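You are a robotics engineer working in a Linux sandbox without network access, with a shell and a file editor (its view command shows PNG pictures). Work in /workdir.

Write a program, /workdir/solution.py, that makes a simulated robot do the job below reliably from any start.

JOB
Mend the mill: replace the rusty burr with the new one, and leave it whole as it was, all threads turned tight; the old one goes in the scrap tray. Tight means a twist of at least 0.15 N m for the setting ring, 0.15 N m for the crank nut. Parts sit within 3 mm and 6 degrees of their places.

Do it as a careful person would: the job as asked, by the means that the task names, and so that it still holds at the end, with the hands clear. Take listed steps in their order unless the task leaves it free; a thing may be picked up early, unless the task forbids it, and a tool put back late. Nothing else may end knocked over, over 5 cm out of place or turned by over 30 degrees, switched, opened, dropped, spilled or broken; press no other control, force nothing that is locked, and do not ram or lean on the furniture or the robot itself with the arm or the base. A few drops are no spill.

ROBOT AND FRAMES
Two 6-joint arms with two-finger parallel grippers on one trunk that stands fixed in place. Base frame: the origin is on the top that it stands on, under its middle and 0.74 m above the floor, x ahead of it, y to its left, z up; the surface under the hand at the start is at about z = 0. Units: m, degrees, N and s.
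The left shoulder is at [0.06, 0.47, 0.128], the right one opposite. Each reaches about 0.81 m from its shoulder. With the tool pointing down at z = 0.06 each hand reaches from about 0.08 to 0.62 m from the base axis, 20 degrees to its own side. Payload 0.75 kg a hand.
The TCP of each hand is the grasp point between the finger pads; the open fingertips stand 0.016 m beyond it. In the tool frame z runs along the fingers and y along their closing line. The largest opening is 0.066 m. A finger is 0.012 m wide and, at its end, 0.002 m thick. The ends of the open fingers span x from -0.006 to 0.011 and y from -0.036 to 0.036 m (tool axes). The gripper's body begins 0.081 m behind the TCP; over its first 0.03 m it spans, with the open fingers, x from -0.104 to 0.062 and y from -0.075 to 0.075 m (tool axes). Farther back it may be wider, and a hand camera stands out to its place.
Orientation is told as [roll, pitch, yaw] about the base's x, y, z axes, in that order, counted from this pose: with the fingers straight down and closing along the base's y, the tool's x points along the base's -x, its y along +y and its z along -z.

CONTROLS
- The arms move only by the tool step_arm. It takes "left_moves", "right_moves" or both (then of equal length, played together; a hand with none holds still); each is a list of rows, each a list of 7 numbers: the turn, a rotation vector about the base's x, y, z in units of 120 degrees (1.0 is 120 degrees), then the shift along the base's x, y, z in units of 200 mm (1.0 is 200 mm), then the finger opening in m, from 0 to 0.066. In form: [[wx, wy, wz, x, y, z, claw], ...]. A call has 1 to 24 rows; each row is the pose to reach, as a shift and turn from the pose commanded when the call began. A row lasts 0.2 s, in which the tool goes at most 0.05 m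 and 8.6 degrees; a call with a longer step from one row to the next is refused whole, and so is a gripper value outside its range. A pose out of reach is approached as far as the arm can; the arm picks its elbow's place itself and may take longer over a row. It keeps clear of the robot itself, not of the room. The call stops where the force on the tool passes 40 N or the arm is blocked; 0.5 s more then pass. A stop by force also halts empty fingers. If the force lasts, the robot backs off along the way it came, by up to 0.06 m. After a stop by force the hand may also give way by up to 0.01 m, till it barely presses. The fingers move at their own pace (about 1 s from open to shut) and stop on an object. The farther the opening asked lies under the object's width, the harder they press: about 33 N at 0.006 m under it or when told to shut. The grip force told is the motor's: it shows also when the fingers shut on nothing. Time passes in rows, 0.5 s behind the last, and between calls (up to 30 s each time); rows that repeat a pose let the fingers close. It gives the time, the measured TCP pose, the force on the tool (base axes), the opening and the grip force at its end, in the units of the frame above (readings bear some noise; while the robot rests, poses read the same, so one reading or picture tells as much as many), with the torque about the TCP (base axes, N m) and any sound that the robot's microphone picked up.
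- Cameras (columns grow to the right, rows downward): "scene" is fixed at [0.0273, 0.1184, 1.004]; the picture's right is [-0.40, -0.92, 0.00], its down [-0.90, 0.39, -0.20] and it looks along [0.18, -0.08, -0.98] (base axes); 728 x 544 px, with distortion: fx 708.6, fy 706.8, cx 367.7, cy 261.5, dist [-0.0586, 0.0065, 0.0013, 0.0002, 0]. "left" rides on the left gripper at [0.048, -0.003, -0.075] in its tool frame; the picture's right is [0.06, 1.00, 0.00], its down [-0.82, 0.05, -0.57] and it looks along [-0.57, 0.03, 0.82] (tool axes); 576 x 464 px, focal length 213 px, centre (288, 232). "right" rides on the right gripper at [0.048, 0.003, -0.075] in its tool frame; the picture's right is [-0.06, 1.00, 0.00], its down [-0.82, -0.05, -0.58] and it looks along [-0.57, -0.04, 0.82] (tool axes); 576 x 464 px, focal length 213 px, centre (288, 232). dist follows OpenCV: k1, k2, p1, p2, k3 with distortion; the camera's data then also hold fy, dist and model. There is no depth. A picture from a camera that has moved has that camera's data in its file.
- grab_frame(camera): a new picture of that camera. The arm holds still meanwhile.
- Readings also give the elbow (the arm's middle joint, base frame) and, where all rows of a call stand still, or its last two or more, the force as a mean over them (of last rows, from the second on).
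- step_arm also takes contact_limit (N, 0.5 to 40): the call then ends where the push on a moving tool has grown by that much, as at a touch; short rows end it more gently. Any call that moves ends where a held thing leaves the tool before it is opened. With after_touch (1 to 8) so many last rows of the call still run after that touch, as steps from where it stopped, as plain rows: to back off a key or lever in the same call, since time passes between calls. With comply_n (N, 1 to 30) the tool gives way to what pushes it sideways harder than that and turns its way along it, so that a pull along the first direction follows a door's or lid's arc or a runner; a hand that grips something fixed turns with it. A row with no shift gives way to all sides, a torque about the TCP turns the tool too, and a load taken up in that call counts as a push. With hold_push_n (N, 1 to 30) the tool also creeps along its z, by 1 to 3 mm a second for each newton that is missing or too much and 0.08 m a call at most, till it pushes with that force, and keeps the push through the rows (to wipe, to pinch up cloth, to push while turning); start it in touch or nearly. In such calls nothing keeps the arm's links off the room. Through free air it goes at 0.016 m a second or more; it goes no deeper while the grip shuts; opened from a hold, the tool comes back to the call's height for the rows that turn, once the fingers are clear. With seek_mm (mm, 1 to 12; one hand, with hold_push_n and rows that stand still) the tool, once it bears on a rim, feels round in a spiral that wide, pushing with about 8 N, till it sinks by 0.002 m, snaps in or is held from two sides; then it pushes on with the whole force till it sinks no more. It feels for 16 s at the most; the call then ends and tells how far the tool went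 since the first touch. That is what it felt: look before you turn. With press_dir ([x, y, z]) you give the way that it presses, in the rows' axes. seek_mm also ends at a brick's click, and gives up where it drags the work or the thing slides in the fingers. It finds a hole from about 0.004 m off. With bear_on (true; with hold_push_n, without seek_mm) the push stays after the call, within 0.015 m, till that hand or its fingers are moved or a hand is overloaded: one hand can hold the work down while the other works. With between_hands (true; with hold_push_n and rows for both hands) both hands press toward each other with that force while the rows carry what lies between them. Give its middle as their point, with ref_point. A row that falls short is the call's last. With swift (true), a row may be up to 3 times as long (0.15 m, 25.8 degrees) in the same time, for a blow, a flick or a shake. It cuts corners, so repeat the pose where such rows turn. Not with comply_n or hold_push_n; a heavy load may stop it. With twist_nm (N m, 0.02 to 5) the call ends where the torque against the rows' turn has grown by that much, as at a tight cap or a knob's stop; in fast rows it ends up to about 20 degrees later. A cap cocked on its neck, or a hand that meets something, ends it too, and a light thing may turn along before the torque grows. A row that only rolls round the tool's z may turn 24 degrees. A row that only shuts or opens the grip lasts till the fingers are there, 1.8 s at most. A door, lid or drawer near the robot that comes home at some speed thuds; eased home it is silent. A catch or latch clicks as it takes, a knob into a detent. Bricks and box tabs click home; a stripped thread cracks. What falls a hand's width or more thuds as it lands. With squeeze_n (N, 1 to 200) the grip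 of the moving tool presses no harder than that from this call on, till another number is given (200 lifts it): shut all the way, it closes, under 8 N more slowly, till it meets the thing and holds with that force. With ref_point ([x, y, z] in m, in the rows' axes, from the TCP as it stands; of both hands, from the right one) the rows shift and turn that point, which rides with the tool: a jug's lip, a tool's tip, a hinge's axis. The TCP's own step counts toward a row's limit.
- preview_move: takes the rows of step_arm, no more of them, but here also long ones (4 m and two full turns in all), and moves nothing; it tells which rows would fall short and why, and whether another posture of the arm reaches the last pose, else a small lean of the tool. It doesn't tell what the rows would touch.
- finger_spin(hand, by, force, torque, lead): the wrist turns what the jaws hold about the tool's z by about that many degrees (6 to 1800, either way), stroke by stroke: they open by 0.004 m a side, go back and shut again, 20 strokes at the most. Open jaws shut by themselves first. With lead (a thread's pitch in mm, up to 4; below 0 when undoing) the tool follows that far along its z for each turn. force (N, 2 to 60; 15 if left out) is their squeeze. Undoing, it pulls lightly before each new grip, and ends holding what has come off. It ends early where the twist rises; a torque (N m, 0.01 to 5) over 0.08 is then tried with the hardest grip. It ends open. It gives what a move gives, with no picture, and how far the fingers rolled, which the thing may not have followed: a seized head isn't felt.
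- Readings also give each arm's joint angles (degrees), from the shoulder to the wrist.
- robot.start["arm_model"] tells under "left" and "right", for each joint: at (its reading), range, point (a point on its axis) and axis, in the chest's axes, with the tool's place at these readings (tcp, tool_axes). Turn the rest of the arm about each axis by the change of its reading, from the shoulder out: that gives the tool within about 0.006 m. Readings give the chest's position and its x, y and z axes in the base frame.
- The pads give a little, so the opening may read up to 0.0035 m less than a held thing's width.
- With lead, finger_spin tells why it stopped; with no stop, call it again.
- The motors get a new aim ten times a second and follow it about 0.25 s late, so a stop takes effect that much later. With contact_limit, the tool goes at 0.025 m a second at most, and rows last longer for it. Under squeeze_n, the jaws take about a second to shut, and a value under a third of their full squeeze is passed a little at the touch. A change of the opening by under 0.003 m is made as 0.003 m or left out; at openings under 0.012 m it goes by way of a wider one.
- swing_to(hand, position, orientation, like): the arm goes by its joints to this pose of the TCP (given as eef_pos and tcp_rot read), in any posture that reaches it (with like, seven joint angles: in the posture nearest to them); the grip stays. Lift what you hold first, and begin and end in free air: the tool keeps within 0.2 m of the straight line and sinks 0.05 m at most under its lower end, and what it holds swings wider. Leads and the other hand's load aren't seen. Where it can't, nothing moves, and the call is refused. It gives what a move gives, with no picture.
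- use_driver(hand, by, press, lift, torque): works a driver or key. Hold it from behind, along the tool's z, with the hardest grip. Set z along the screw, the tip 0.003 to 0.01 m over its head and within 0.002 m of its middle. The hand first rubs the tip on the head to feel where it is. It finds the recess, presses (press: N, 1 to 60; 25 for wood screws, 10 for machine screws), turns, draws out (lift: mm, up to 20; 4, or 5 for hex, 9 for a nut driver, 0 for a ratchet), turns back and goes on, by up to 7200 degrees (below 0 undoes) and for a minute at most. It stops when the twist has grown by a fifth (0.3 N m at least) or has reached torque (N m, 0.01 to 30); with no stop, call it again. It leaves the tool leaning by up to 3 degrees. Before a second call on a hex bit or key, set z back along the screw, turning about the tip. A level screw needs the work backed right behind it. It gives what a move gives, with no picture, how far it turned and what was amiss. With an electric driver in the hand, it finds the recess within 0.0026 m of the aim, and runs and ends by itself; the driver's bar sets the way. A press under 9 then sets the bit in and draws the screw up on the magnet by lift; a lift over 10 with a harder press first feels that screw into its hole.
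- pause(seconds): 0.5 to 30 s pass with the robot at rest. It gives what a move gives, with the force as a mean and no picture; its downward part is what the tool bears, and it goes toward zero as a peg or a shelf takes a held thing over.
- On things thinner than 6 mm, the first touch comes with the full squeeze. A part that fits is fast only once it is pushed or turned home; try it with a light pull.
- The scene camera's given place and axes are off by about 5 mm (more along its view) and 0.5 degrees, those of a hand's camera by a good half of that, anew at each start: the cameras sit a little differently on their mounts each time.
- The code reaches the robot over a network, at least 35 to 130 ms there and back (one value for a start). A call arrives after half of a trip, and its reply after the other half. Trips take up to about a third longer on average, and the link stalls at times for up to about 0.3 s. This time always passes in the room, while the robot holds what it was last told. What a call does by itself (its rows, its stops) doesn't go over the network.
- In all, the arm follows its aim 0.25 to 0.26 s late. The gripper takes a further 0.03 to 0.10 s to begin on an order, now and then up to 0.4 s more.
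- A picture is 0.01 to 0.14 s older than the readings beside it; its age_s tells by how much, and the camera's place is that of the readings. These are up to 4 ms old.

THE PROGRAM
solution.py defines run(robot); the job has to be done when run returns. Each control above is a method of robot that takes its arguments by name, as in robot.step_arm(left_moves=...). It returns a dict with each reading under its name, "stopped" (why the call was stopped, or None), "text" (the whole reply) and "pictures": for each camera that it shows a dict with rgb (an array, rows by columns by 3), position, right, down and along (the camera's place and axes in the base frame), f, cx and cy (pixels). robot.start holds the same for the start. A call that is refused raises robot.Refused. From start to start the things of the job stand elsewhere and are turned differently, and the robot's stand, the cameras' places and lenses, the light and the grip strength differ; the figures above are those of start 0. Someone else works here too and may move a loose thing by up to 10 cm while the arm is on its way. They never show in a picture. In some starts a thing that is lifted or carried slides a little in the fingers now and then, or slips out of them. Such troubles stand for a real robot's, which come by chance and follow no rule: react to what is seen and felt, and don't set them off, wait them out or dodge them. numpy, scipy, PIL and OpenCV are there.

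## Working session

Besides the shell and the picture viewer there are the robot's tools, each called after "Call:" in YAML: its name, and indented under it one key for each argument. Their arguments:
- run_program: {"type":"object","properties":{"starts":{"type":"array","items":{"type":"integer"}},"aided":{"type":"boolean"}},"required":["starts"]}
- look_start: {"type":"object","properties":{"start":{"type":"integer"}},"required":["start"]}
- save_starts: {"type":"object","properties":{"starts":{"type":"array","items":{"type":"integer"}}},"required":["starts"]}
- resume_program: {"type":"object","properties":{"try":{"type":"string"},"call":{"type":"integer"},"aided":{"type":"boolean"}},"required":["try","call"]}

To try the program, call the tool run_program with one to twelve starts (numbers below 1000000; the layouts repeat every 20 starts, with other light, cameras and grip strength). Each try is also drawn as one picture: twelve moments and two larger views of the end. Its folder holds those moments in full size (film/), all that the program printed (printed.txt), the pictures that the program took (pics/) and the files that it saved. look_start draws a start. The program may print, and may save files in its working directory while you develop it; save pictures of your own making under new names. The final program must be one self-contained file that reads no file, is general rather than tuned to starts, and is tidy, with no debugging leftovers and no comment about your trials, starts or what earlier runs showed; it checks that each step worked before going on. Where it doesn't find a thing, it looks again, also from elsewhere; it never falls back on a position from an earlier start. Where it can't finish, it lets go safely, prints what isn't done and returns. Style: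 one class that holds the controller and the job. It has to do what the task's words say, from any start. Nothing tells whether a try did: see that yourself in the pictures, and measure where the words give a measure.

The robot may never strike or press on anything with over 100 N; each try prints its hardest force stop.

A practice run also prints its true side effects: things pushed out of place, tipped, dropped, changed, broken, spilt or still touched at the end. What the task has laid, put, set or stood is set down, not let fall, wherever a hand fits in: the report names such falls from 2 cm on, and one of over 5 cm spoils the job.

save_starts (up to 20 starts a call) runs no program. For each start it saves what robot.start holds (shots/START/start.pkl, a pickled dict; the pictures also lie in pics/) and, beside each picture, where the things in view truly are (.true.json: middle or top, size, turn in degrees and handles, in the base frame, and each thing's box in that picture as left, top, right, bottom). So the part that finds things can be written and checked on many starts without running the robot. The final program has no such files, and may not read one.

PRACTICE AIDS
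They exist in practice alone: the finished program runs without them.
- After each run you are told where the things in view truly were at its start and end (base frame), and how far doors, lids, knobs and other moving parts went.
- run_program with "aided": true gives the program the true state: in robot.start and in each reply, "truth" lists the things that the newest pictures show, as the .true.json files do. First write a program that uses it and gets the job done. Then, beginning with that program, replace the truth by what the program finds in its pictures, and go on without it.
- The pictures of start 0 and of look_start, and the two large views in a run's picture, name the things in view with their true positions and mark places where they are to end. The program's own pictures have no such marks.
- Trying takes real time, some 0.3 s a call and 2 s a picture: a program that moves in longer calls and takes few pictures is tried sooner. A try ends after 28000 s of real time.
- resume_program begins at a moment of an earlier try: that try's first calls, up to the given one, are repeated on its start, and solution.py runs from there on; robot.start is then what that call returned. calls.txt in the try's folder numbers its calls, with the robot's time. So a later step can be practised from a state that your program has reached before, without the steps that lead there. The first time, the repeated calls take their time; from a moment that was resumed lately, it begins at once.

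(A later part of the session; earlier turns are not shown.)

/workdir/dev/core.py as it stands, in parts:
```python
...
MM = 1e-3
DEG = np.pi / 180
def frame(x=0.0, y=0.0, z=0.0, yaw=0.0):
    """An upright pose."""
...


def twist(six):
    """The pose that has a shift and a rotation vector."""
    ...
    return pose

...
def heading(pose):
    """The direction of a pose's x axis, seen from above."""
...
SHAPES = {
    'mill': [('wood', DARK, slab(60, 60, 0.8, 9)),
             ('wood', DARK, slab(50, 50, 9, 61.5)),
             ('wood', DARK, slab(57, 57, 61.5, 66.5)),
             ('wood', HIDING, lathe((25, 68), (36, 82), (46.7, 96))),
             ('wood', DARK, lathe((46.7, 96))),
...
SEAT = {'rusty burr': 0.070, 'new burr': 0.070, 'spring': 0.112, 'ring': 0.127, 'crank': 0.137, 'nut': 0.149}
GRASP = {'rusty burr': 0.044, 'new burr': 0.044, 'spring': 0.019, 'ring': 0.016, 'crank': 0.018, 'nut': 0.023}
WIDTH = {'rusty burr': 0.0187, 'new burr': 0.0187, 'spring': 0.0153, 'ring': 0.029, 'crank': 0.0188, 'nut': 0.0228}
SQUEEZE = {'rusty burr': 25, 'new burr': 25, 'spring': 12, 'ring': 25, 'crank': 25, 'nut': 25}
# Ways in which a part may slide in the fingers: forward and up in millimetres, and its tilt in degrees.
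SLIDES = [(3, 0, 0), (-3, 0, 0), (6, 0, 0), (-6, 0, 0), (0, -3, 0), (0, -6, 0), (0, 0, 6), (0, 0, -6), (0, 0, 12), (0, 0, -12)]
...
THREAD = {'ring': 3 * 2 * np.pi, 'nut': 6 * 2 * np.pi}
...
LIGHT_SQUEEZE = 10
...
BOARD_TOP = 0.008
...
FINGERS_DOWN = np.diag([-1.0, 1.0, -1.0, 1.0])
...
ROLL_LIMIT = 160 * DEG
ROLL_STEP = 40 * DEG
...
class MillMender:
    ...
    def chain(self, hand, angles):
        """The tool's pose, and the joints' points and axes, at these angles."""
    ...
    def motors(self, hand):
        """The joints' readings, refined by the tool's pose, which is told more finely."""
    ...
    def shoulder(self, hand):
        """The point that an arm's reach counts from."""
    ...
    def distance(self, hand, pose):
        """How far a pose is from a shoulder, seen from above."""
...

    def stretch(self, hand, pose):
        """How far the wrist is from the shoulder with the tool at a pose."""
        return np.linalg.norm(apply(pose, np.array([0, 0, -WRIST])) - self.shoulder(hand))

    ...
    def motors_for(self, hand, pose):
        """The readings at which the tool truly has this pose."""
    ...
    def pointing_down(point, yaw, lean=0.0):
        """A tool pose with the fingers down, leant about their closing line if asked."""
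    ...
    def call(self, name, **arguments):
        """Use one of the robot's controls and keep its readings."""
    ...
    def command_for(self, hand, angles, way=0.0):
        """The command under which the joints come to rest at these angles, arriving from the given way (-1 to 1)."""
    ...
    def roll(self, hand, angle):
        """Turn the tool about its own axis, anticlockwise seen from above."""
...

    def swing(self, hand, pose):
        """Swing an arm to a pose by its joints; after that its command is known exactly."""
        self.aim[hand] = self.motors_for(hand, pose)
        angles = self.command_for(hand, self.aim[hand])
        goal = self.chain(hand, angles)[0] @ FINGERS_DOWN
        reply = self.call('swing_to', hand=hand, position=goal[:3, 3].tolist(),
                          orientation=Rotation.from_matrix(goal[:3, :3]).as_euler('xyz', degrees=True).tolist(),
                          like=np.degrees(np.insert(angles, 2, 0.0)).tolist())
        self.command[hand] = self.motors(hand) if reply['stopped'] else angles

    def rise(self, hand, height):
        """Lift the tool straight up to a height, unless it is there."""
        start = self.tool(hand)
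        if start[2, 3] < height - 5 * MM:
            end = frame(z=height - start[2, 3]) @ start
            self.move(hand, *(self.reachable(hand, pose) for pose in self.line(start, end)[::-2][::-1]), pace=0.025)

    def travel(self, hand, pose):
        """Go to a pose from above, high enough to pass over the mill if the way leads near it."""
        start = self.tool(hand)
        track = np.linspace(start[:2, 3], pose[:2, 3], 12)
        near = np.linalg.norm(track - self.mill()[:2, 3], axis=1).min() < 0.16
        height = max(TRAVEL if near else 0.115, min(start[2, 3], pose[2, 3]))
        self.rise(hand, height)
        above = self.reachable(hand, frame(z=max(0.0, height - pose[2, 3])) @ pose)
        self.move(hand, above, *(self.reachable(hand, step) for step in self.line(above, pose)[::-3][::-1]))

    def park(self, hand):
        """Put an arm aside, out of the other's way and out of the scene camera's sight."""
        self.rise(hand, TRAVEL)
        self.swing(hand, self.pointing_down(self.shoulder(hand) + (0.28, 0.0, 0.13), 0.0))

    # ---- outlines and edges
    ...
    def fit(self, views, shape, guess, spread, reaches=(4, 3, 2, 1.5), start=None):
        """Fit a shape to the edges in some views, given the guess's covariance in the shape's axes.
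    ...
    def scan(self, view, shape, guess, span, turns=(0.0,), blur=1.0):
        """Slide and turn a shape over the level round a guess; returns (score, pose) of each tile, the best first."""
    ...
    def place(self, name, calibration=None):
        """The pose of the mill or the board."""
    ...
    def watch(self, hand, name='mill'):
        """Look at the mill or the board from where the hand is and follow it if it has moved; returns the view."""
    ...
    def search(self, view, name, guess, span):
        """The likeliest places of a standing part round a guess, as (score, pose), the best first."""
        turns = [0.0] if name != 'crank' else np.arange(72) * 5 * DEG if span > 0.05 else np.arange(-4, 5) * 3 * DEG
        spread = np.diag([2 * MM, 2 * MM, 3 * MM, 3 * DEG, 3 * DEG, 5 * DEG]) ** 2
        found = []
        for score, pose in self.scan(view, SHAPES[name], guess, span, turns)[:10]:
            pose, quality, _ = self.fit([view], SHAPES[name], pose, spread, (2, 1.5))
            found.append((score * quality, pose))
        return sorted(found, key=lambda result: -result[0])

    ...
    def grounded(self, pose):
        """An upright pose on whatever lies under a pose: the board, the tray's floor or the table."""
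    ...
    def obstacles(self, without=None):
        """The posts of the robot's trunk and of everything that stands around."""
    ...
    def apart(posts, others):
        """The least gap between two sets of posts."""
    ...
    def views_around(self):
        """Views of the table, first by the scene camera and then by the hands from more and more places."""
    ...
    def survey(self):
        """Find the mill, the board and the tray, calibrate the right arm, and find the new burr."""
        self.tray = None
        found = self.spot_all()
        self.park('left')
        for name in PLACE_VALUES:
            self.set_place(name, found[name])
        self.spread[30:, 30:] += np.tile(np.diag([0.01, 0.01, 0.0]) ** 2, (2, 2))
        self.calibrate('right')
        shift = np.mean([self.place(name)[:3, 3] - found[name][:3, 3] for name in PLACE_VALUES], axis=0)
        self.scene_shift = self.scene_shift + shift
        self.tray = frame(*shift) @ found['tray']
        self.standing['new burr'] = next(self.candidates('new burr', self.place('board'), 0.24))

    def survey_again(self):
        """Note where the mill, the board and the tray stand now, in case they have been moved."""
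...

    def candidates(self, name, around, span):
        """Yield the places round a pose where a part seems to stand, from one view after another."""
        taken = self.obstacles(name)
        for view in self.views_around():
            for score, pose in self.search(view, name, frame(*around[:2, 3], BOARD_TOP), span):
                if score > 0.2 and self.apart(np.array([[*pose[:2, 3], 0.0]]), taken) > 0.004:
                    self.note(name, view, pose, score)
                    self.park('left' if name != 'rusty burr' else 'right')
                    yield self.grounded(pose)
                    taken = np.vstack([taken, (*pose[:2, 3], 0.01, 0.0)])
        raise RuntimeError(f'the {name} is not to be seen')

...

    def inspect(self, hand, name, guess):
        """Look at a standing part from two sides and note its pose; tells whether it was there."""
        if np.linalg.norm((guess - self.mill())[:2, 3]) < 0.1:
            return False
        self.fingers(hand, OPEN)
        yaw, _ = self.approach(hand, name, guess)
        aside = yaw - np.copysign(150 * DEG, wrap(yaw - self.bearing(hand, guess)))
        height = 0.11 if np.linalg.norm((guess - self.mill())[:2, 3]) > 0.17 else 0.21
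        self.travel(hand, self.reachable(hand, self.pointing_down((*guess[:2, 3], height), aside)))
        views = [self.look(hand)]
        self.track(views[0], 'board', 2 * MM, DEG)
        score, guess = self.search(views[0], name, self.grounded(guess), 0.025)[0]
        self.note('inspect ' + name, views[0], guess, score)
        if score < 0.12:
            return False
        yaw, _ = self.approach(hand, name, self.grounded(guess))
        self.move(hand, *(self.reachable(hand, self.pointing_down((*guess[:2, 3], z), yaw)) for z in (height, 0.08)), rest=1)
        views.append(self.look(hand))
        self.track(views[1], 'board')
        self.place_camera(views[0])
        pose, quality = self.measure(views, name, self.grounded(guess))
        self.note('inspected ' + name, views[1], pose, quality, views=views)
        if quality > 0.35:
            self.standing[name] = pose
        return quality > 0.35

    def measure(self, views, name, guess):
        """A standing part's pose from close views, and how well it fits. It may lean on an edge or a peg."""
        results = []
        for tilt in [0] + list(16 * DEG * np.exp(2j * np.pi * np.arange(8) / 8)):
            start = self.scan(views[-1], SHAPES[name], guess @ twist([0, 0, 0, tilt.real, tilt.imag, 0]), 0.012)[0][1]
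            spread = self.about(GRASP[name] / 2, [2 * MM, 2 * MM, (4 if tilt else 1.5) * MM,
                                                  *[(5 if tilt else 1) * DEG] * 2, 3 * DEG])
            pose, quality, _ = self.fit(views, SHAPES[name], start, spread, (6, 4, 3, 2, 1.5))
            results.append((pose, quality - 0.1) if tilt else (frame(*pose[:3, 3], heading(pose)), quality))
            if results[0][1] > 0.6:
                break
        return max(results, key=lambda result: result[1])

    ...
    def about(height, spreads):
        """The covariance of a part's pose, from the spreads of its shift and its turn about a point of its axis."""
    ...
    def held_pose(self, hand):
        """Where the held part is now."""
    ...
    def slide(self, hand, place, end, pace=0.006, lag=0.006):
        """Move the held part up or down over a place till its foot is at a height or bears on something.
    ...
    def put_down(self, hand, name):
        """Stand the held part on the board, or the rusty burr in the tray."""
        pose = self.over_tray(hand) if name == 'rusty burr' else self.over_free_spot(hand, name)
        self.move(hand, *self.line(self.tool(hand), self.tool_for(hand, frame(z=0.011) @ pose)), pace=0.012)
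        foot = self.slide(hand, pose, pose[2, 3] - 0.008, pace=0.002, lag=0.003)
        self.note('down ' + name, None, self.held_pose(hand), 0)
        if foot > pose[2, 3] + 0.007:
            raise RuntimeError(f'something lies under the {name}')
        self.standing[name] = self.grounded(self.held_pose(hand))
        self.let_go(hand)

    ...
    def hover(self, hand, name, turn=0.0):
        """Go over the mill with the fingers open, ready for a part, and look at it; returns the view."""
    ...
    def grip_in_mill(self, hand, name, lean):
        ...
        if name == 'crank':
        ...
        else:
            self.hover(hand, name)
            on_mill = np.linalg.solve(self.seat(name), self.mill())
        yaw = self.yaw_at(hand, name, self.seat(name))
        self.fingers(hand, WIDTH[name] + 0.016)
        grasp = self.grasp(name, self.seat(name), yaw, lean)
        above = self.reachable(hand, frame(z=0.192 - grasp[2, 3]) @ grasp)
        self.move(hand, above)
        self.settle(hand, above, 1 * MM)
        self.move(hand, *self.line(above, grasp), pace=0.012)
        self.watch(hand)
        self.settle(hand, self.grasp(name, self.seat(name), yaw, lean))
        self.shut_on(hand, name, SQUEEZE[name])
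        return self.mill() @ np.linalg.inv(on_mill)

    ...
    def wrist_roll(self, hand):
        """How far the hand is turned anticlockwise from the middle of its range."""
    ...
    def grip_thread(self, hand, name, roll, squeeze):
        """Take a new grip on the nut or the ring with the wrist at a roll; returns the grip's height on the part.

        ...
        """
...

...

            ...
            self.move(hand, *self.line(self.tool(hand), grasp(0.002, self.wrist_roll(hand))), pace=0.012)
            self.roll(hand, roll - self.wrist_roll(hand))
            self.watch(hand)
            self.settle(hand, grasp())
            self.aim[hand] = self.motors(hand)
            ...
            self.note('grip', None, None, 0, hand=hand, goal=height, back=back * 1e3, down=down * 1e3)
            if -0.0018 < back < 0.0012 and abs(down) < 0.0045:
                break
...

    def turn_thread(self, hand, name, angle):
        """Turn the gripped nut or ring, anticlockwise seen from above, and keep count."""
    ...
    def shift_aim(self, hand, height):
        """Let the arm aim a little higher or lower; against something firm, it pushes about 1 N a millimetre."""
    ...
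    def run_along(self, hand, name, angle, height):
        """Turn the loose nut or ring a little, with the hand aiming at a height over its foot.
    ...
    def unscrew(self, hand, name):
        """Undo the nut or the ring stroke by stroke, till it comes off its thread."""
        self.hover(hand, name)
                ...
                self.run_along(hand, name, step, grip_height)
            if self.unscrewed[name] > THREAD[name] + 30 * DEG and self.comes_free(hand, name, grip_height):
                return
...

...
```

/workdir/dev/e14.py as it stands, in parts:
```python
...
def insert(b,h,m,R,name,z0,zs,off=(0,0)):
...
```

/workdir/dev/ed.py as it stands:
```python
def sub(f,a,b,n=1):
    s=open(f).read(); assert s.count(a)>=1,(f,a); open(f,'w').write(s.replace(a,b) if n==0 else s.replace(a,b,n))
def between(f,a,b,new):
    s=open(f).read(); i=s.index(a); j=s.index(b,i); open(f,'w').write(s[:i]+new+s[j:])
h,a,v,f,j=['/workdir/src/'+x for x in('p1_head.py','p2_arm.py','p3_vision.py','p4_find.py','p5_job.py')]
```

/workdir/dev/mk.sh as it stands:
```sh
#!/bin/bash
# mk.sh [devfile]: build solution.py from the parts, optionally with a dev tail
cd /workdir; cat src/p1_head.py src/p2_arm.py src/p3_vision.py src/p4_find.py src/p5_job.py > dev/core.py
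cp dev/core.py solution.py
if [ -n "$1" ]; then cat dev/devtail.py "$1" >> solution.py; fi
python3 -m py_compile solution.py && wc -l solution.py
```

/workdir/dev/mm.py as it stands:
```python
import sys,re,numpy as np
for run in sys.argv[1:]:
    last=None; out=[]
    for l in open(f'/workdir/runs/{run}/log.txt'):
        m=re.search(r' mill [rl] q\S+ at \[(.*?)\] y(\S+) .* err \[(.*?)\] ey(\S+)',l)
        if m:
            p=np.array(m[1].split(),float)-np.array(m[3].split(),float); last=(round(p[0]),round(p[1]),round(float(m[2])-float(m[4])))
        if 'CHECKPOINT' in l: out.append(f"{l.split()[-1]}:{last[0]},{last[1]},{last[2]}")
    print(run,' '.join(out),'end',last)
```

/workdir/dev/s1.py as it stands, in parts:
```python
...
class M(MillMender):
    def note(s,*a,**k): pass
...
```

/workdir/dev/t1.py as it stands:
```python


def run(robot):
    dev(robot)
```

View /workdir/v/a.png

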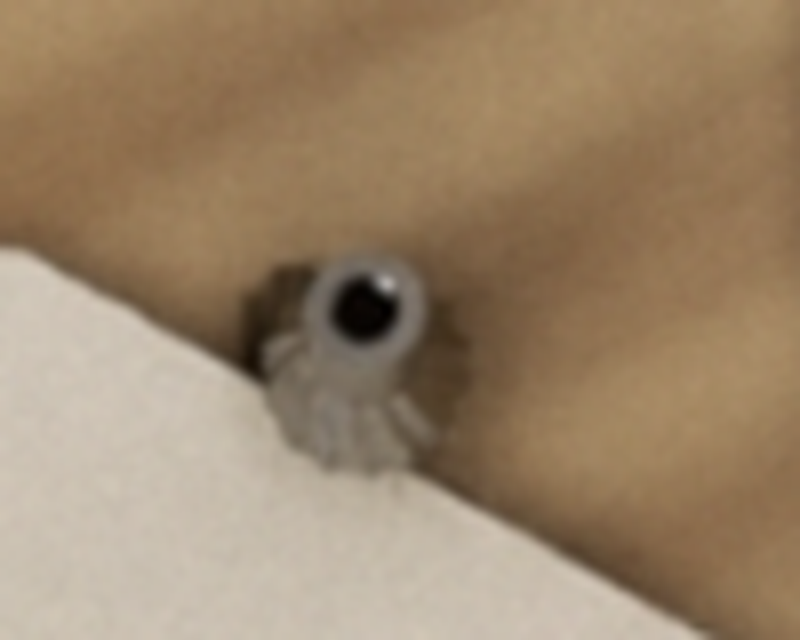

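```bash
cd /workdir; python3 - <<'E'
exec(open('/workdir/dev/ed.py').read())
# renew
between(a,'    def swing(self, hand, pose):','    def rise(self','''    def swing(self, hand, angles):
        """Swing an arm by its joints till its command is at these angles."""
        goal = self.chain(hand, angles)[0] @ FINGERS_DOWN
        reply = self.call('swing_to', hand=hand, position=goal[:3, 3].tolist(),
                          orientation=Rotation.from_matrix(goal[:3, :3]).as_euler('xyz', degrees=True).tolist(),
                          like=np.degrees(np.insert(angles, 2, 0.0)).tolist())
        self.command[hand] = self.motors(hand) if reply['stopped'] else angles

    def renew(self, hand):
        """Give an arm in free air its command anew, since rows only count from it and it strays over many calls."""
        self.swing(hand, self.command[hand])

''')
sub(a,'''        self.swing(hand, self.pointing_down(self.shoulder(hand) + (0.28, 0.0, 0.13), 0.0))
''','''        self.aim[hand] = self.motors_for(hand, self.pointing_down(self.shoulder(hand) + (0.28, 0.0, 0.13), 0.0))
        self.swing(hand, self.command_for(hand, self.aim[hand]))
''')
sub(a,'''        self.rise(hand, height)
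        above =''','''        self.rise(hand, height)
        self.renew(hand)
        above =''')
sub(j,'''            self.roll(hand, roll - self.wrist_roll(hand))
            self.watch(hand)''','''            self.roll(hand, roll - self.wrist_roll(hand))
            self.renew(hand)
            self.watch(hand)''')
sub(j,'abs(down) < 0.0045:','-0.003 < down < 0.004:')
sub(h,"'ring': 0.016, 'crank': 0.018","'ring': 0.015, 'crank': 0.018")
between(j,'''        self.hover(hand, name)
        for _ in range(14):
            tight =''','''            if self.unscrewed[name] > THREAD[name] + 30''','''        self.hover(hand, name)
        if self.unscrewed[name] < 45 * DEG:
            self.grip_thread(hand, name, -20 * DEG, 200)
            self.shift_aim(hand, -0.008)
            for _ in range(3):
                self.turn_thread(hand, name, 15 * DEG)
        for _ in range(14):
            goal = max(THREAD[name] + 90 * DEG, self.unscrewed[name] + 50 * DEG)
            grip_height = self.grip_thread(hand, name, -ROLL_LIMIT, LIGHT_SQUEEZE)
            while (step := min(ROLL_LIMIT - self.wrist_roll(hand), goal - self.unscrewed[name], ROLL_STEP)) > DEG:
                self.run_along(hand, name, step, grip_height - 0.002)
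''')
sub(j,'"""Undo the nut or the ring stroke by stroke, till it comes off its thread."""','"""Break the nut or the ring loose with the hardest grip, then undo it stroke by stroke till it comes off."""')
sub(j,'''        foot = self.slide(hand, pose, pose[2, 3] - 0.008, pace=0.002, lag=0.003)
        self.note('down ' + name, None, self.held_pose(hand), 0)
        if foot > pose[2, 3] + 0.007:
            raise RuntimeError(f'something lies under the {name}')
''','''        if all(self.slide(hand, pose, pose[2, 3] - 0.008, 0.002, lag) > pose[2, 3] + 0.007 for lag in (0.003, 0.006)):
            raise RuntimeError(f'something lies under the {name}')
        self.note('down ' + name, None, self.held_pose(hand), 0)
''')
# search
sub(j,'''        self.standing['new burr'] = next(self.candidates('new burr', self.place('board'), 0.24))
''','''        self.search_for('right', 'new burr', self.place('board'), 0.24)
''')
between(j,'    def candidates(self','    def inspect(self','''    def search_for(self, hand, name, around, span):
        """Search round a pose for a standing part, from one view after another, till a close look confirms it."""
        taken = self.obstacles(name)
        for view in self.views_around():
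            for score, pose in self.search(view, name, frame(*around[:2, 3], BOARD_TOP), span):
                post = np.array([[*pose[:2, 3], 0.01, 0.0]])
                if score > 0.18 and self.apart(post, taken) > -0.006 and 0.14 < self.distance(hand, pose) < 0.62:
                    self.note(name, view, pose, score)
                    self.park('left' if hand == 'right' else 'right')
                    if self.inspect(hand, name, self.grounded(pose)):
                        return
                    taken = np.vstack([taken, post])
        raise RuntimeError(f'the {name} is not to be seen')

    def locate(self, hand, name):
        """Measure a standing part's pose; if it has gone from its place, search for it."""
        if not self.inspect(hand, name, self.standing[name]):
            self.survey_again()
            self.search_for(hand, name, self.standing[name], 0.2)

''')
sub(j,'''        for tilt in [0] + list(16 * DEG * np.exp(2j * np.pi * np.arange(8) / 8)):
            start = self.scan(views[-1], SHAPES[name], guess @ twist([0, 0, 0, tilt.real, tilt.imag, 0]), 0.012)[0][1]
            spread = self.about(GRASP[name] / 2, [2 * MM, 2 * MM, (4 if tilt else 1.5) * MM,
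                                                  *[(5 if tilt else 1) * DEG] * 2, 3 * DEG])
            pose, quality, _ = self.fit(views, SHAPES[name], start, spread, (6, 4, 3, 2, 1.5))
            results.append((pose, quality - 0.1) if tilt else (frame(*pose[:3, 3], heading(pose)), quality))
''','''        for leans, stance in enumerate([np.eye(4)] + TILTS):
            start = self.scan(views[-1], SHAPES[name], guess @ stance, 0.012)[0][1]
            spread = self.about(GRASP[name] / 2, [2 * MM, 2 * MM, (4 if leans else 1.5) * MM,
                                                  *[(5 if leans else 1) * DEG] * 2, 3 * DEG])
            pose, quality, _ = self.fit(views, SHAPES[name], start, spread, (6, 4, 3, 2, 1.5))
            results.append((pose, quality - 0.1) if leans else (frame(*pose[:3, 3], heading(pose)), quality))
''')
sub(h,'# Ways in which a part may slide','''# Ways in which a standing part may lean on the board's edge or on a peg.
TILTS = [twist([0, 0, 0, 16 * DEG * np.cos(way), 16 * DEG * np.sin(way), 0]) for way in np.arange(8) * 45 * DEG]
# Ways in which a part may slide''')
sub(f,'''            pose, quality, _ = self.fit([view], SHAPES[name], pose, spread, (2, 1.5))
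            found.append((score * quality, pose))
''','''            starts = [(score, pose)]
            if name.endswith('burr'):
                leaning = (self.scan(view, SHAPES[name], pose @ tilt, 0.014)[0] for tilt in TILTS)
                starts.append(max(((0.85 * score, pose) for score, pose in leaning), key=lambda result: result[0]))
            for score, pose in starts:
                pose, quality, _ = self.fit([view], SHAPES[name], pose, spread, (2, 1.5))
                found.append((score * quality, pose))
''')
E
dev/mk.sh; cd dev; python3 s2.py | sed -n 13,20p; python3 s1.py 17 37 57 77 97 137 157 177 0 1 2 3 4 7 19
```

```text
1489 solution.py
0.3 [ 197.5 -144.3    8.1]
0.29 [ 197.4 -144.3    8. ]
0.29 [ 197.5 -144.3    8.1]
0.28 [ 197.7 -144.2    8. ]
0.17 [ 191.7 -134.4    8. ]
0.13 [ 191.2 -133.3    8. ]
0.13 [ 186.6 -455.4    7.5]
0.1 [160.5 -18.8   7.8]
17 tilt 17 good [0.41] bad [0.23, 0.19, 0.18] 0.9s on board [125.7  15.8]
37 tilt 17 good [0.4] bad [0.21, 0.19, 0.18] 0.9s on board [125.6  16.5]
57 tilt 17 good [0.44] bad [0.25, 0.22, 0.15] 0.8s on board [125.4  17.9]
77 tilt 17 good [0.39] bad [0.25, 0.24, 0.21] 0.9s on board [125.6  16.4]
97 tilt 17 good [0.41] bad [0.25, 0.25, 0.18] 1.1s on board [125.7  15.6]
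137 tilt 17 good [0.39] bad [0.25, 0.21, 0.17] 0.9s on board [125.6  16.6]
157 tilt 17 good [0.4] bad [0.33, 0.32, 0.1] 1.0s on board [125.6  16.5]
177 tilt 17 good [0.39] bad [0.17, 0.15, 0.15] 0.9s on board [125.7  15.2]
0 tilt 0 good [0.6] bad [0.26, 0.17, 0.15] 0.8s on board [ 44.9 -13.3]
1 tilt 0 good [0.38] bad [0.19, 0.18, 0.18] 0.6s on board [-14.   11.5]
2 tilt 0 good [0.49] bad [0.28, 0.27, 0.23] 1.0s on board [13.9 27.8]
3 tilt 0 good [0.57] bad [0.19, 0.18, 0.14] 1.1s on board [ 80.1 150.9]
4 tilt 0 good [0.47] bad [0.15, 0.14, 0.11] 1.4s on board [ 23.9 -32.1]
7 tilt 0 good [0.41] bad [0.18, 0.17, 0.15] 0.8s on board [-11.   84.6]
19 tilt 0 good [0.31] bad [0.2, 0.18, 0.15] 0.9s on board [103.1  10.4]
```

```bash
cd /workdir; python3 - <<'E'
exec(open('/workdir/dev/ed.py').read())
sub(j,'''if score > 0.18 and self.apart(post, taken) > -0.006 and 0.14 < self.distance(hand, pose) < 0.62:''','''if score > 0.18 and self.apart(post, taken) > -0.006 and self.can_visit(hand, pose):''')
sub(a,'''    def stretch(self, hand, pose):''','''    def can_visit(self, hand, pose):
        """Whether a hand can get over a place on the table, clear of its own shoulder and of the trunk."""
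        return 0.14 < self.distance(hand, pose) < 0.62 and np.hypot(*pose[:2, 3]) > 0.12

    def stretch(self, hand, pose):''')
E
dev/mk.sh dev/t1.py
```

```text
1624 solution.py
```

Call:
run_program:
  starts: [110,130,170,102,122,117,197,124,138,103,107,112]
  aided: true

```text
start 110: the program ran to its end; ended at 1455 s after 1121 calls; force stops 0; side effects: none; picture: runs/046_start110/film.png
truly, at the start (base frame, m): spice mill box middle [0.373, -0.006, 0.08], turned 110.0 degrees; new burr middle [0.322, -0.179, 0.029], turned -177.0 degrees; mill crank middle [0.359, 0.033, 0.157], turned 110.0 degrees; setting ring middle [0.373, -0.006, 0.132], turned 110.0 degrees; crank nut middle [0.373, -0.006, 0.161], turned 110.0 degrees; rusty burr middle [0.373, -0.006, 0.091], turned 110.0 degrees; scrap tray top [0.346, 0.182, 0.004], turned 126.0 degrees; scrap tray middle [0.346, 0.182, 0.012], turned 126.0 degrees; mill parts board middle [0.366, -0.291, 0.009], turned 77.0 degrees
truly, at the end (base frame, m): spice mill box middle [0.374, -0.006, 0.08], turned 110.0 degrees; new burr middle [0.374, -0.006, 0.091], turned -170.0 degrees; mill crank middle [0.359, 0.033, 0.157], turned 110.0 degrees; setting ring middle [0.374, -0.006, 0.132], turned -146.0 degrees; crank nut middle [0.374, -0.006, 0.161], turned 3.0 degrees; rusty burr middle [0.346, 0.181, 0.025], turned 119.0 degrees; scrap tray top [0.346, 0.182, 0.004], turned 126.0 degrees; water bottle middle [0.35, -0.76, 0.167], turned -90.0 degrees; mill parts board middle [0.366, -0.29, 0.009], turned 77.0 degrees; scrap tray middle [0.346, 0.182, 0.012], turned 126.0 degrees
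recover at call 614

start 130: the program ran to its end; ended at 1335 s after 1069 calls; force stops 0; side effects: none; picture: runs/046_start130/film.png
truly, at the start (base frame, m): spice mill box middle [0.373, -0.006, 0.08], turned 110.0 degrees; new burr middle [0.322, -0.179, 0.029], turned -177.0 degrees; mill crank middle [0.359, 0.033, 0.157], turned 110.0 degrees; setting ring middle [0.373, -0.006, 0.132], turned 110.0 degrees; crank nut middle [0.373, -0.006, 0.161], turned 110.0 degrees; rusty burr middle [0.373, -0.006, 0.091], turned 110.0 degrees; scrap tray top [0.346, 0.182, 0.004], turned 126.0 degrees; scrap tray middle [0.346, 0.182, 0.012], turned 126.0 degrees; mill parts board middle [0.366, -0.291, 0.009], turned 77.0 degrees
truly, at the end (base frame, m): spice mill box middle [0.374, -0.006, 0.08], turned 111.0 degrees; new burr middle [0.375, -0.006, 0.091], turned -169.0 degrees; mill crank middle [0.359, 0.033, 0.157], turned 112.0 degrees; setting ring middle [0.374, -0.006, 0.132], turned 168.0 degrees; crank nut middle [0.374, -0.006, 0.161], turned 8.0 degrees; rusty burr middle [0.348, 0.179, 0.025], turned 120.0 degrees; scrap tray top [0.346, 0.182, 0.004], turned 126.0 degrees; mill parts board middle [0.366, -0.291, 0.009], turned 77.0 degrees; water bottle middle [0.35, -0.76, 0.167], turned -90.0 degrees; scrap tray middle [0.346, 0.182, 0.012], turned 126.0 degrees

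start 170: the program ran to its end; ended at 1380 s after 1140 calls; force stops 0; side effects: none; picture: runs/046_start170/film.png
truly, at the start (base frame, m): spice mill box middle [0.373, -0.006, 0.08], turned 110.0 degrees; new burr middle [0.322, -0.179, 0.029], turned -177.0 degrees; mill crank middle [0.359, 0.033, 0.157], turned 110.0 degrees; setting ring middle [0.373, -0.006, 0.132], turned 110.0 degrees; crank nut middle [0.373, -0.006, 0.161], turned 110.0 degrees; rusty burr middle [0.373, -0.006, 0.091], turned 110.0 degrees; scrap tray top [0.346, 0.182, 0.004], turned 126.0 degrees; scrap tray middle [0.346, 0.182, 0.012], turned 126.0 degrees; mill parts board middle [0.366, -0.291, 0.009], turned 77.0 degrees
truly, at the end (base frame, m): spice mill box middle [0.373, -0.006, 0.08], turned 111.0 degrees; new burr middle [0.374, -0.006, 0.091], turned -169.0 degrees; mill crank middle [0.359, 0.033, 0.157], turned 110.0 degrees; setting ring middle [0.373, -0.006, 0.132], turned 145.0 degrees; crank nut middle [0.373, -0.006, 0.161], turned 10.0 degrees; rusty burr middle [0.347, 0.177, 0.025], turned 120.0 degrees; scrap tray top [0.346, 0.182, 0.004], turned 126.0 degrees; water bottle middle [0.35, -0.76, 0.167], turned -90.0 degrees; mill parts board middle [0.366, -0.291, 0.009], turned 77.0 degrees; scrap tray middle [0.346, 0.182, 0.012], turned 126.0 degrees

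start 102: the program ran to its end; ended at 1345 s after 1157 calls; force stops 0; side effects: none; picture: runs/046_start102/film.png
truly, at the start (base frame, m): spice mill box middle [0.34, 0.001, 0.08], turned 111.0 degrees; new burr middle [0.268, -0.258, 0.029], turned 140.0 degrees; mill crank middle [0.326, 0.041, 0.157], turned 111.0 degrees; setting ring middle [0.34, 0.001, 0.132], turned 111.0 degrees; crank nut middle [0.34, 0.001, 0.161], turned 111.0 degrees; rusty burr middle [0.34, 0.001, 0.091], turned 111.0 degrees; scrap tray top [0.314, 0.158, 0.004], turned 89.0 degrees; scrap tray middle [0.314, 0.158, 0.012], turned 89.0 degrees; mill parts board middle [0.294, -0.275, 0.009], turned 84.0 degrees
truly, at the end (base frame, m): spice mill box middle [0.34, 0.002, 0.08], turned 112.0 degrees; new burr middle [0.34, 0.003, 0.091], turned 154.0 degrees; mill crank middle [0.323, 0.04, 0.157], turned 114.0 degrees; setting ring middle [0.34, 0.002, 0.132], turned 174.0 degrees; crank nut middle [0.34, 0.002, 0.161], turned 26.0 degrees; rusty burr middle [0.315, 0.155, 0.025], turned 118.0 degrees; scrap tray top [0.314, 0.158, 0.004], turned 89.0 degrees; mill parts board middle [0.294, -0.275, 0.009], turned 84.0 degrees; water bottle middle [0.25, -0.76, 0.167], turned -90.0 degrees; scrap tray middle [0.314, 0.158, 0.012], turned 89.0 degrees

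start 122: the program ran to its end; ended at 1412 s after 1201 calls; force stops 0; side effects: none; picture: runs/046_start122/film.png
truly, at the start (base frame, m): spice mill box middle [0.34, 0.001, 0.08], turned 111.0 degrees; new burr middle [0.268, -0.258, 0.029], turned 140.0 degrees; mill crank middle [0.326, 0.041, 0.157], turned 111.0 degrees; setting ring middle [0.34, 0.001, 0.132], turned 111.0 degrees; crank nut middle [0.34, 0.001, 0.161], turned 111.0 degrees; rusty burr middle [0.34, 0.001, 0.091], turned 111.0 degrees; scrap tray top [0.314, 0.158, 0.004], turned 89.0 degrees; scrap tray middle [0.314, 0.158, 0.012], turned 89.0 degrees; mill parts board middle [0.294, -0.275, 0.009], turned 84.0 degrees
truly, at the end (base frame, m): spice mill box middle [0.341, 0.002, 0.08], turned 111.0 degrees; new burr middle [0.341, 0.002, 0.091], turned 143.0 degrees; mill crank middle [0.326, 0.041, 0.157], turned 111.0 degrees; setting ring middle [0.341, 0.002, 0.132], turned 169.0 degrees; crank nut middle [0.341, 0.002, 0.161], turned 10.0 degrees; rusty burr middle [0.314, 0.155, 0.025], turned 117.0 degrees; scrap tray top [0.314, 0.158, 0.004], turned 89.0 degrees; mill parts board middle [0.293, -0.273, 0.009], turned 82.0 degrees; water bottle middle [0.25, -0.76, 0.167], turned -90.0 degrees; scrap tray middle [0.314, 0.158, 0.012], turned 89.0 degrees

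start 117: the program ran to its end; ended at 1277 s after 1048 calls; force stops 0; side effects: none; picture: runs/046_start117/film.png
truly, at the start (base frame, m): spice mill box middle [0.22, 0.013, 0.08], turned 60.0 degrees; new burr middle [0.187, -0.145, 0.025], turned -165.0 degrees; mill crank middle [0.242, 0.049, 0.157], turned 60.0 degrees; setting ring middle [0.22, 0.013, 0.132], turned 60.0 degrees; crank nut middle [0.22, 0.013, 0.161], turned 60.0 degrees; rusty burr middle [0.22, 0.013, 0.091], turned 60.0 degrees; scrap tray top [0.217, 0.193, 0.004], turned 105.0 degrees; scrap tray middle [0.217, 0.193, 0.012], turned 105.0 degrees; mill parts board middle [0.266, -0.244, 0.009], turned 121.0 degrees
truly, at the end (base frame, m): spice mill box middle [0.221, 0.013, 0.08], turned 59.0 degrees; new burr middle [0.221, 0.013, 0.091], turned -87.0 degrees; mill crank middle [0.242, 0.049, 0.157], turned 59.0 degrees; setting ring middle [0.221, 0.013, 0.132], turned 114.0 degrees; crank nut middle [0.221, 0.013, 0.161], turned -50.0 degrees; rusty burr middle [0.216, 0.193, 0.025], turned 72.0 degrees; scrap tray top [0.217, 0.193, 0.004], turned 105.0 degrees; mill parts board middle [0.266, -0.243, 0.009], turned 121.0 degrees; scrap tray middle [0.217, 0.193, 0.012], turned 105.0 degrees

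start 197: the program ran to its end; ended at 1317 s after 1080 calls; force stops 0; side effects: none; picture: runs/046_start197/film.png
truly, at the start (base frame, m): spice mill box middle [0.22, 0.013, 0.08], turned 60.0 degrees; new burr middle [0.187, -0.145, 0.025], turned -165.0 degrees; mill crank middle [0.242, 0.049, 0.157], turned 60.0 degrees; setting ring middle [0.22, 0.013, 0.132], turned 60.0 degrees; crank nut middle [0.22, 0.013, 0.161], turned 60.0 degrees; rusty burr middle [0.22, 0.013, 0.091], turned 60.0 degrees; scrap tray top [0.217, 0.193, 0.004], turned 105.0 degrees; scrap tray middle [0.217, 0.193, 0.012], turned 105.0 degrees; mill parts board middle [0.266, -0.244, 0.009], turned 121.0 degrees
truly, at the end (base frame, m): spice mill box middle [0.22, 0.013, 0.08], turned 59.0 degrees; new burr middle [0.22, 0.013, 0.091], turned -87.0 degrees; mill crank middle [0.241, 0.05, 0.157], turned 60.0 degrees; setting ring middle [0.22, 0.013, 0.132], turned 118.0 degrees; crank nut middle [0.22, 0.013, 0.161], turned -46.0 degrees; rusty burr middle [0.217, 0.191, 0.025], turned 72.0 degrees; scrap tray top [0.217, 0.193, 0.004], turned 105.0 degrees; mill parts board middle [0.266, -0.243, 0.009], turned 121.0 degrees; scrap tray middle [0.217, 0.193, 0.012], turned 105.0 degrees

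start 124: the program ran to its end; ended at 1202 s after 1004 calls; force stops 0; side effects: none; picture: runs/046_start124/film.png
truly, at the start (base frame, m): spice mill box middle [0.341, -0.011, 0.08], turned 88.0 degrees; new burr middle [0.334, -0.295, 0.029], turned 15.0 degrees; mill crank middle [0.343, 0.031, 0.157], turned 88.0 degrees; setting ring middle [0.341, -0.011, 0.132], turned 88.0 degrees; crank nut middle [0.341, -0.011, 0.161], turned 88.0 degrees; rusty burr middle [0.341, -0.011, 0.091], turned 88.0 degrees; scrap tray top [0.272, 0.171, 0.004], turned 114.0 degrees; scrap tray middle [0.272, 0.171, 0.012], turned 114.0 degrees; mill parts board middle [0.294, -0.296, 0.009], turned 55.0 degrees
truly, at the end (base frame, m): spice mill box middle [0.34, -0.008, 0.08], turned 85.0 degrees; new burr middle [0.34, -0.008, 0.091], turned 38.0 degrees; mill crank middle [0.343, 0.034, 0.157], turned 85.0 degrees; setting ring middle [0.34, -0.008, 0.132], turned 136.0 degrees; crank nut middle [0.34, -0.008, 0.161], turned 2.0 degrees; rusty burr middle [0.273, 0.17, 0.025], turned 91.0 degrees; scrap tray top [0.272, 0.171, 0.004], turned 114.0 degrees; mill parts board middle [0.294, -0.296, 0.009], turned 55.0 degrees; water bottle middle [0.25, -0.76, 0.167], turned -90.0 degrees; scrap tray middle [0.272, 0.171, 0.012], turned 114.0 degrees
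recover at call 650

start 138: the program ran to its end; ended at 1304 s after 1072 calls; force stops 0; side effects: none; picture: runs/046_start138/film.png
truly, at the start (base frame, m): spice mill box middle [0.305, 0.003, 0.08], turned 120.0 degrees; new burr middle [0.279, -0.264, 0.029], turned -10.0 degrees; mill crank middle [0.284, 0.04, 0.157], turned 120.0 degrees; setting ring middle [0.305, 0.003, 0.132], turned 120.0 degrees; crank nut middle [0.305, 0.003, 0.161], turned 120.0 degrees; rusty burr middle [0.305, 0.003, 0.091], turned 120.0 degrees; scrap tray top [0.317, 0.186, 0.004], turned 105.0 degrees; scrap tray middle [0.317, 0.186, 0.012], turned 105.0 degrees; mill parts board middle [0.297, -0.297, 0.009], turned 84.0 degrees
truly, at the end (base frame, m): spice mill box middle [0.305, 0.004, 0.08], turned 120.0 degrees; new burr middle [0.306, 0.004, 0.091], turned 7.0 degrees; mill crank middle [0.285, 0.04, 0.157], turned 119.0 degrees; setting ring middle [0.305, 0.004, 0.132], turned 160.0 degrees; crank nut middle [0.305, 0.004, 0.161], turned 41.0 degrees; rusty burr middle [0.317, 0.182, 0.025], turned 135.0 degrees; scrap tray top [0.317, 0.186, 0.004], turned 105.0 degrees; mill parts board middle [0.298, -0.293, 0.009], turned 84.0 degrees; water bottle middle [0.25, -0.76, 0.167], turned -90.0 degrees; scrap tray middle [0.317, 0.186, 0.012], turned 105.0 degrees

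start 103: the program ran to its end; ended at 1319 s after 1058 calls; force stops 0; side effects: none; picture: runs/046_start103/film.png
truly, at the start (base frame, m): spice mill box middle [0.224, -0.005, 0.08], turned 118.0 degrees; new burr middle [0.115, -0.154, 0.021], turned -96.0 degrees; mill spring middle [0.224, -0.005, 0.12], turned 118.0 degrees; mill crank middle [0.204, 0.032, 0.157], turned 118.0 degrees; setting ring middle [0.224, -0.005, 0.132], turned 118.0 degrees; crank nut middle [0.224, -0.005, 0.161], turned 118.0 degrees; rusty burr middle [0.224, -0.005, 0.091], turned 118.0 degrees; scrap tray top [0.151, 0.165, 0.004], turned 95.0 degrees; scrap tray middle [0.151, 0.165, 0.012], turned 95.0 degrees; mill parts board middle [0.262, -0.241, 0.009], turned 88.0 degrees
truly, at the end (base frame, m): spice mill box middle [0.225, -0.005, 0.08], turned 119.0 degrees; new burr middle [0.225, -0.004, 0.091], turned -123.0 degrees; mill spring middle [0.224, -0.005, 0.12], turned 137.0 degrees; mill crank middle [0.206, 0.033, 0.157], turned 117.0 degrees; setting ring middle [0.225, -0.005, 0.132], turned -173.0 degrees; crank nut middle [0.225, -0.005, 0.161], turned 20.0 degrees; rusty burr middle [0.151, 0.163, 0.025], turned 119.0 degrees; scrap tray top [0.151, 0.165, 0.004], turned 95.0 degrees; mill parts board middle [0.262, -0.241, 0.009], turned 88.0 degrees; scrap tray middle [0.151, 0.165, 0.012], turned 95.0 degrees
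recover at call 610

start 107: the program ran to its end; ended at 1268 s after 1015 calls; force stops 0; side effects: none; picture: runs/046_start107/film.png
truly, at the start (base frame, m): spice mill box middle [0.162, -0.028, 0.08], turned 132.0 degrees; new burr middle [0.194, -0.272, 0.029], turned 29.0 degrees; mill crank middle [0.134, 0.003, 0.157], turned 132.0 degrees; setting ring middle [0.162, -0.028, 0.132], turned 132.0 degrees; crank nut middle [0.162, -0.028, 0.161], turned 132.0 degrees; rusty burr middle [0.162, -0.028, 0.091], turned 132.0 degrees; scrap tray top [0.335, 0.171, 0.004], turned 68.0 degrees; scrap tray middle [0.335, 0.171, 0.012], turned 68.0 degrees; mill parts board middle [0.279, -0.265, 0.009], turned 88.0 degrees
truly, at the end (base frame, m): spice mill box middle [0.162, -0.027, 0.08], turned 132.0 degrees; new burr middle [0.162, -0.026, 0.091], turned 48.0 degrees; mill crank middle [0.134, 0.004, 0.157], turned 133.0 degrees; setting ring middle [0.162, -0.027, 0.132], turned -161.0 degrees; crank nut middle [0.162, -0.027, 0.161], turned 64.0 degrees; rusty burr middle [0.335, 0.169, 0.025], turned 163.0 degrees; scrap tray top [0.335, 0.171, 0.004], turned 68.0 degrees; water bottle middle [0.25, -0.76, 0.167], turned -90.0 degrees; mill parts board middle [0.277, -0.261, 0.009], turned 88.0 degrees; scrap tray middle [0.335, 0.171, 0.012], turned 68.0 degrees

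start 112: the program ran to its end; ended at 1256 s after 1063 calls; force stops 0; side effects: none; picture: runs/046_start112/film.png
truly, at the start (base frame, m): spice mill box middle [0.174, -0.013, 0.08], turned 123.0 degrees; new burr middle [0.21, -0.173, 0.029], turned 131.0 degrees; mill crank middle [0.151, 0.022, 0.157], turned 123.0 degrees; setting ring middle [0.174, -0.013, 0.132], turned 123.0 degrees; crank nut middle [0.174, -0.013, 0.161], turned 123.0 degrees; rusty burr middle [0.174, -0.013, 0.091], turned 123.0 degrees; scrap tray top [0.317, 0.154, 0.004], turned 104.0 degrees; scrap tray middle [0.317, 0.154, 0.012], turned 104.0 degrees; mill parts board middle [0.296, -0.257, 0.009], turned 97.0 degrees
truly, at the end (base frame, m): spice mill box middle [0.174, -0.012, 0.08], turned 123.0 degrees; new burr middle [0.174, -0.012, 0.091], turned 145.0 degrees; mill crank middle [0.151, 0.023, 0.157], turned 122.0 degrees; setting ring middle [0.174, -0.012, 0.132], turned -173.0 degrees; crank nut middle [0.174, -0.012, 0.161], turned -81.0 degrees; rusty burr middle [0.317, 0.15, 0.025], turned 149.0 degrees; scrap tray top [0.318, 0.154, 0.004], turned 104.0 degrees; water bottle middle [0.25, -0.76, 0.167], turned -90.0 degrees; mill parts board middle [0.298, -0.261, 0.009], turned 98.0 degrees; scrap tray middle [0.318, 0.154, 0.012], turned 104.0 degrees
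recover at call 193
```

```bash
cd /workdir; R=045; grep -H -B3 "Trouble" runs/${R}_*/log.txt | sed -E 's/  +/ /g; s/\[ /[/g; s/runs.[0-9]+_start//; s/.log.txt//' | cut -c1-200; for r in runs/${R}_*; do python3 dev/mm.py $(basename $r) | sed -E 's/ [1245678]:[^ ]+//g; s/ 1[013]:[^ ]+//g'; done; for r in runs/${R}_*; do echo $r $(grep -c " grip " $r/log.txt) grips, settle8: $(grep -c "settle 8" $r/log.txt); done
```

```text
runs/045_* grips, settle8:grep: runs/045_*/log.txt: No such file or directory
Traceback (most recent call last):
  File "/workdir/dev/mm.py", line 4, in <module>
    for l in open(f'/workdir/runs/{run}/log.txt'):
             ~~~~^^^^^^^^^^^^^^^^^^^^^^^^^^^^^^^^
FileNotFoundError: [Errno 2] No such file or directory: '/workdir/runs/045_*/log.txt'
grep: runs/045_*/log.txt: No such file or directory
grep: runs/045_*/log.txt: No such file or directory
```

```bash
cd /workdir; cp -r src src_046; ls runs | tail -20; grep -H -B3 Trouble runs/046_*/log.txt | cut -c1-260
```

```text
039_start118
039_start130
039_start150
040_start110
041_start110
042_start110
043_start110
044_start110
046_start102
046_start103
046_start107
046_start110
046_start112
046_start117
046_start122
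046_start124
046_start130
046_start138
046_start170
046_start197
runs/046_start103/log.txt- 606  762.9 settle 3 [ 0.8  0.9  2.2] -> [ 0.3  0.2 -0.0] rot 0.2
runs/046_start103/log.txt- 609  765.9 held ring r q0.23 at [ 328.4 -163.2   95.9] y48.8 t0.0 err [  3.4   2.8  87.9] rel [  0.3   2.5  87.9] T0 change [ 1.5  0.0  0.1 -0.0 -0.2  0.1]
runs/046_start103/log.txt-   !! 610 step_arm stopped in row 1 (right hand): the held thing left the tool; the commanded pose is now the measured one ["right joints allow a turn about the tool's z of: [170.0, -170.0]", 'stopped in row 1 (right hand): the held t
runs/046_start103/log.txt:Trouble: the right arm stopped: stopped in row 1 (right hand): the held thing left the tool; the commanded pose is now the measured one
--
runs/046_start110/log.txt- 598  780.0 inspected ring r q0.73 at [ 447.0 -226.5    8.2] y32.0 t0.0 err [ 4.0 -0.5  0.2] rel [ 1.2  1.2  0.2] T0
runs/046_start110/log.txt- 605  788.5 settle 5 [ 1.3  1.2 -0.2] -> [ 0.5  0.6  0.5] rot 0.1
runs/046_start110/log.txt- 613  798.3 settle 7 [ 1.3  0.5  2.5] -> [ 0.4  0.0 -0.4] rot 0.2
runs/046_start110/log.txt:Trouble: the ring is not between the fingers
--
runs/046_start112/log.txt- 192  250.2 mill r q0.97 at [171.9 -11.8  -0.1] y123.3 t0.1 err [-2.1  1.2 -0.1] ey0.3 T0 surprise 0.47
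runs/046_start112/log.txt- 192  250.2 held nut r q0.84 at [172.1 -12.0 170.4] y-144.1 t0.4 err [-1.9  1.0  0.4] rel [ 0.1 -0.3  0.4] T1 change [-0.6 -0.3  0.3  0.2 -0.3 -0.2]
runs/046_start112/log.txt-   !! 193 step_arm stopped in row 3 (right hand): the held thing left the tool; the commanded pose is now the measured one ["right joints allow a turn about the tool's z of: [310.0, -30.0]", 'stopped in row 3 (right hand): the held th
runs/046_start112/log.txt:Trouble: the right arm stopped: stopped in row 3 (right hand): the held thing left the tool; the commanded pose is now the measured one
--
runs/046_start124/log.txt- 648  775.3 turn tool-mill [ -4.6  -2.9 137.5] roll 2 F [-1.4, 1.8, 3.1] Tz 0.06 w 0.0282 g 8.4 turned 600.0
runs/046_start124/log.txt- 649  777.1 turn tool-mill [ -9.8   0.1 137.2] roll -38 F [-0.6, 0.5, -0.7] Tz 0.0 w 0.0276 g 9.4 turned 560.0
runs/046_start124/log.txt-   !! 650 step_arm stopped in row 4 (right hand): the held thing left the tool; the commanded pose is now the measured one ["right joints allow a turn about the tool's z of: [90.0, -250.0]", 'stopped in row 4 (right hand): the held th
runs/046_start124/log.txt:Trouble: the right arm stopped: stopped in row 4 (right hand): the held thing left the tool; the commanded pose is now the measured one
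```

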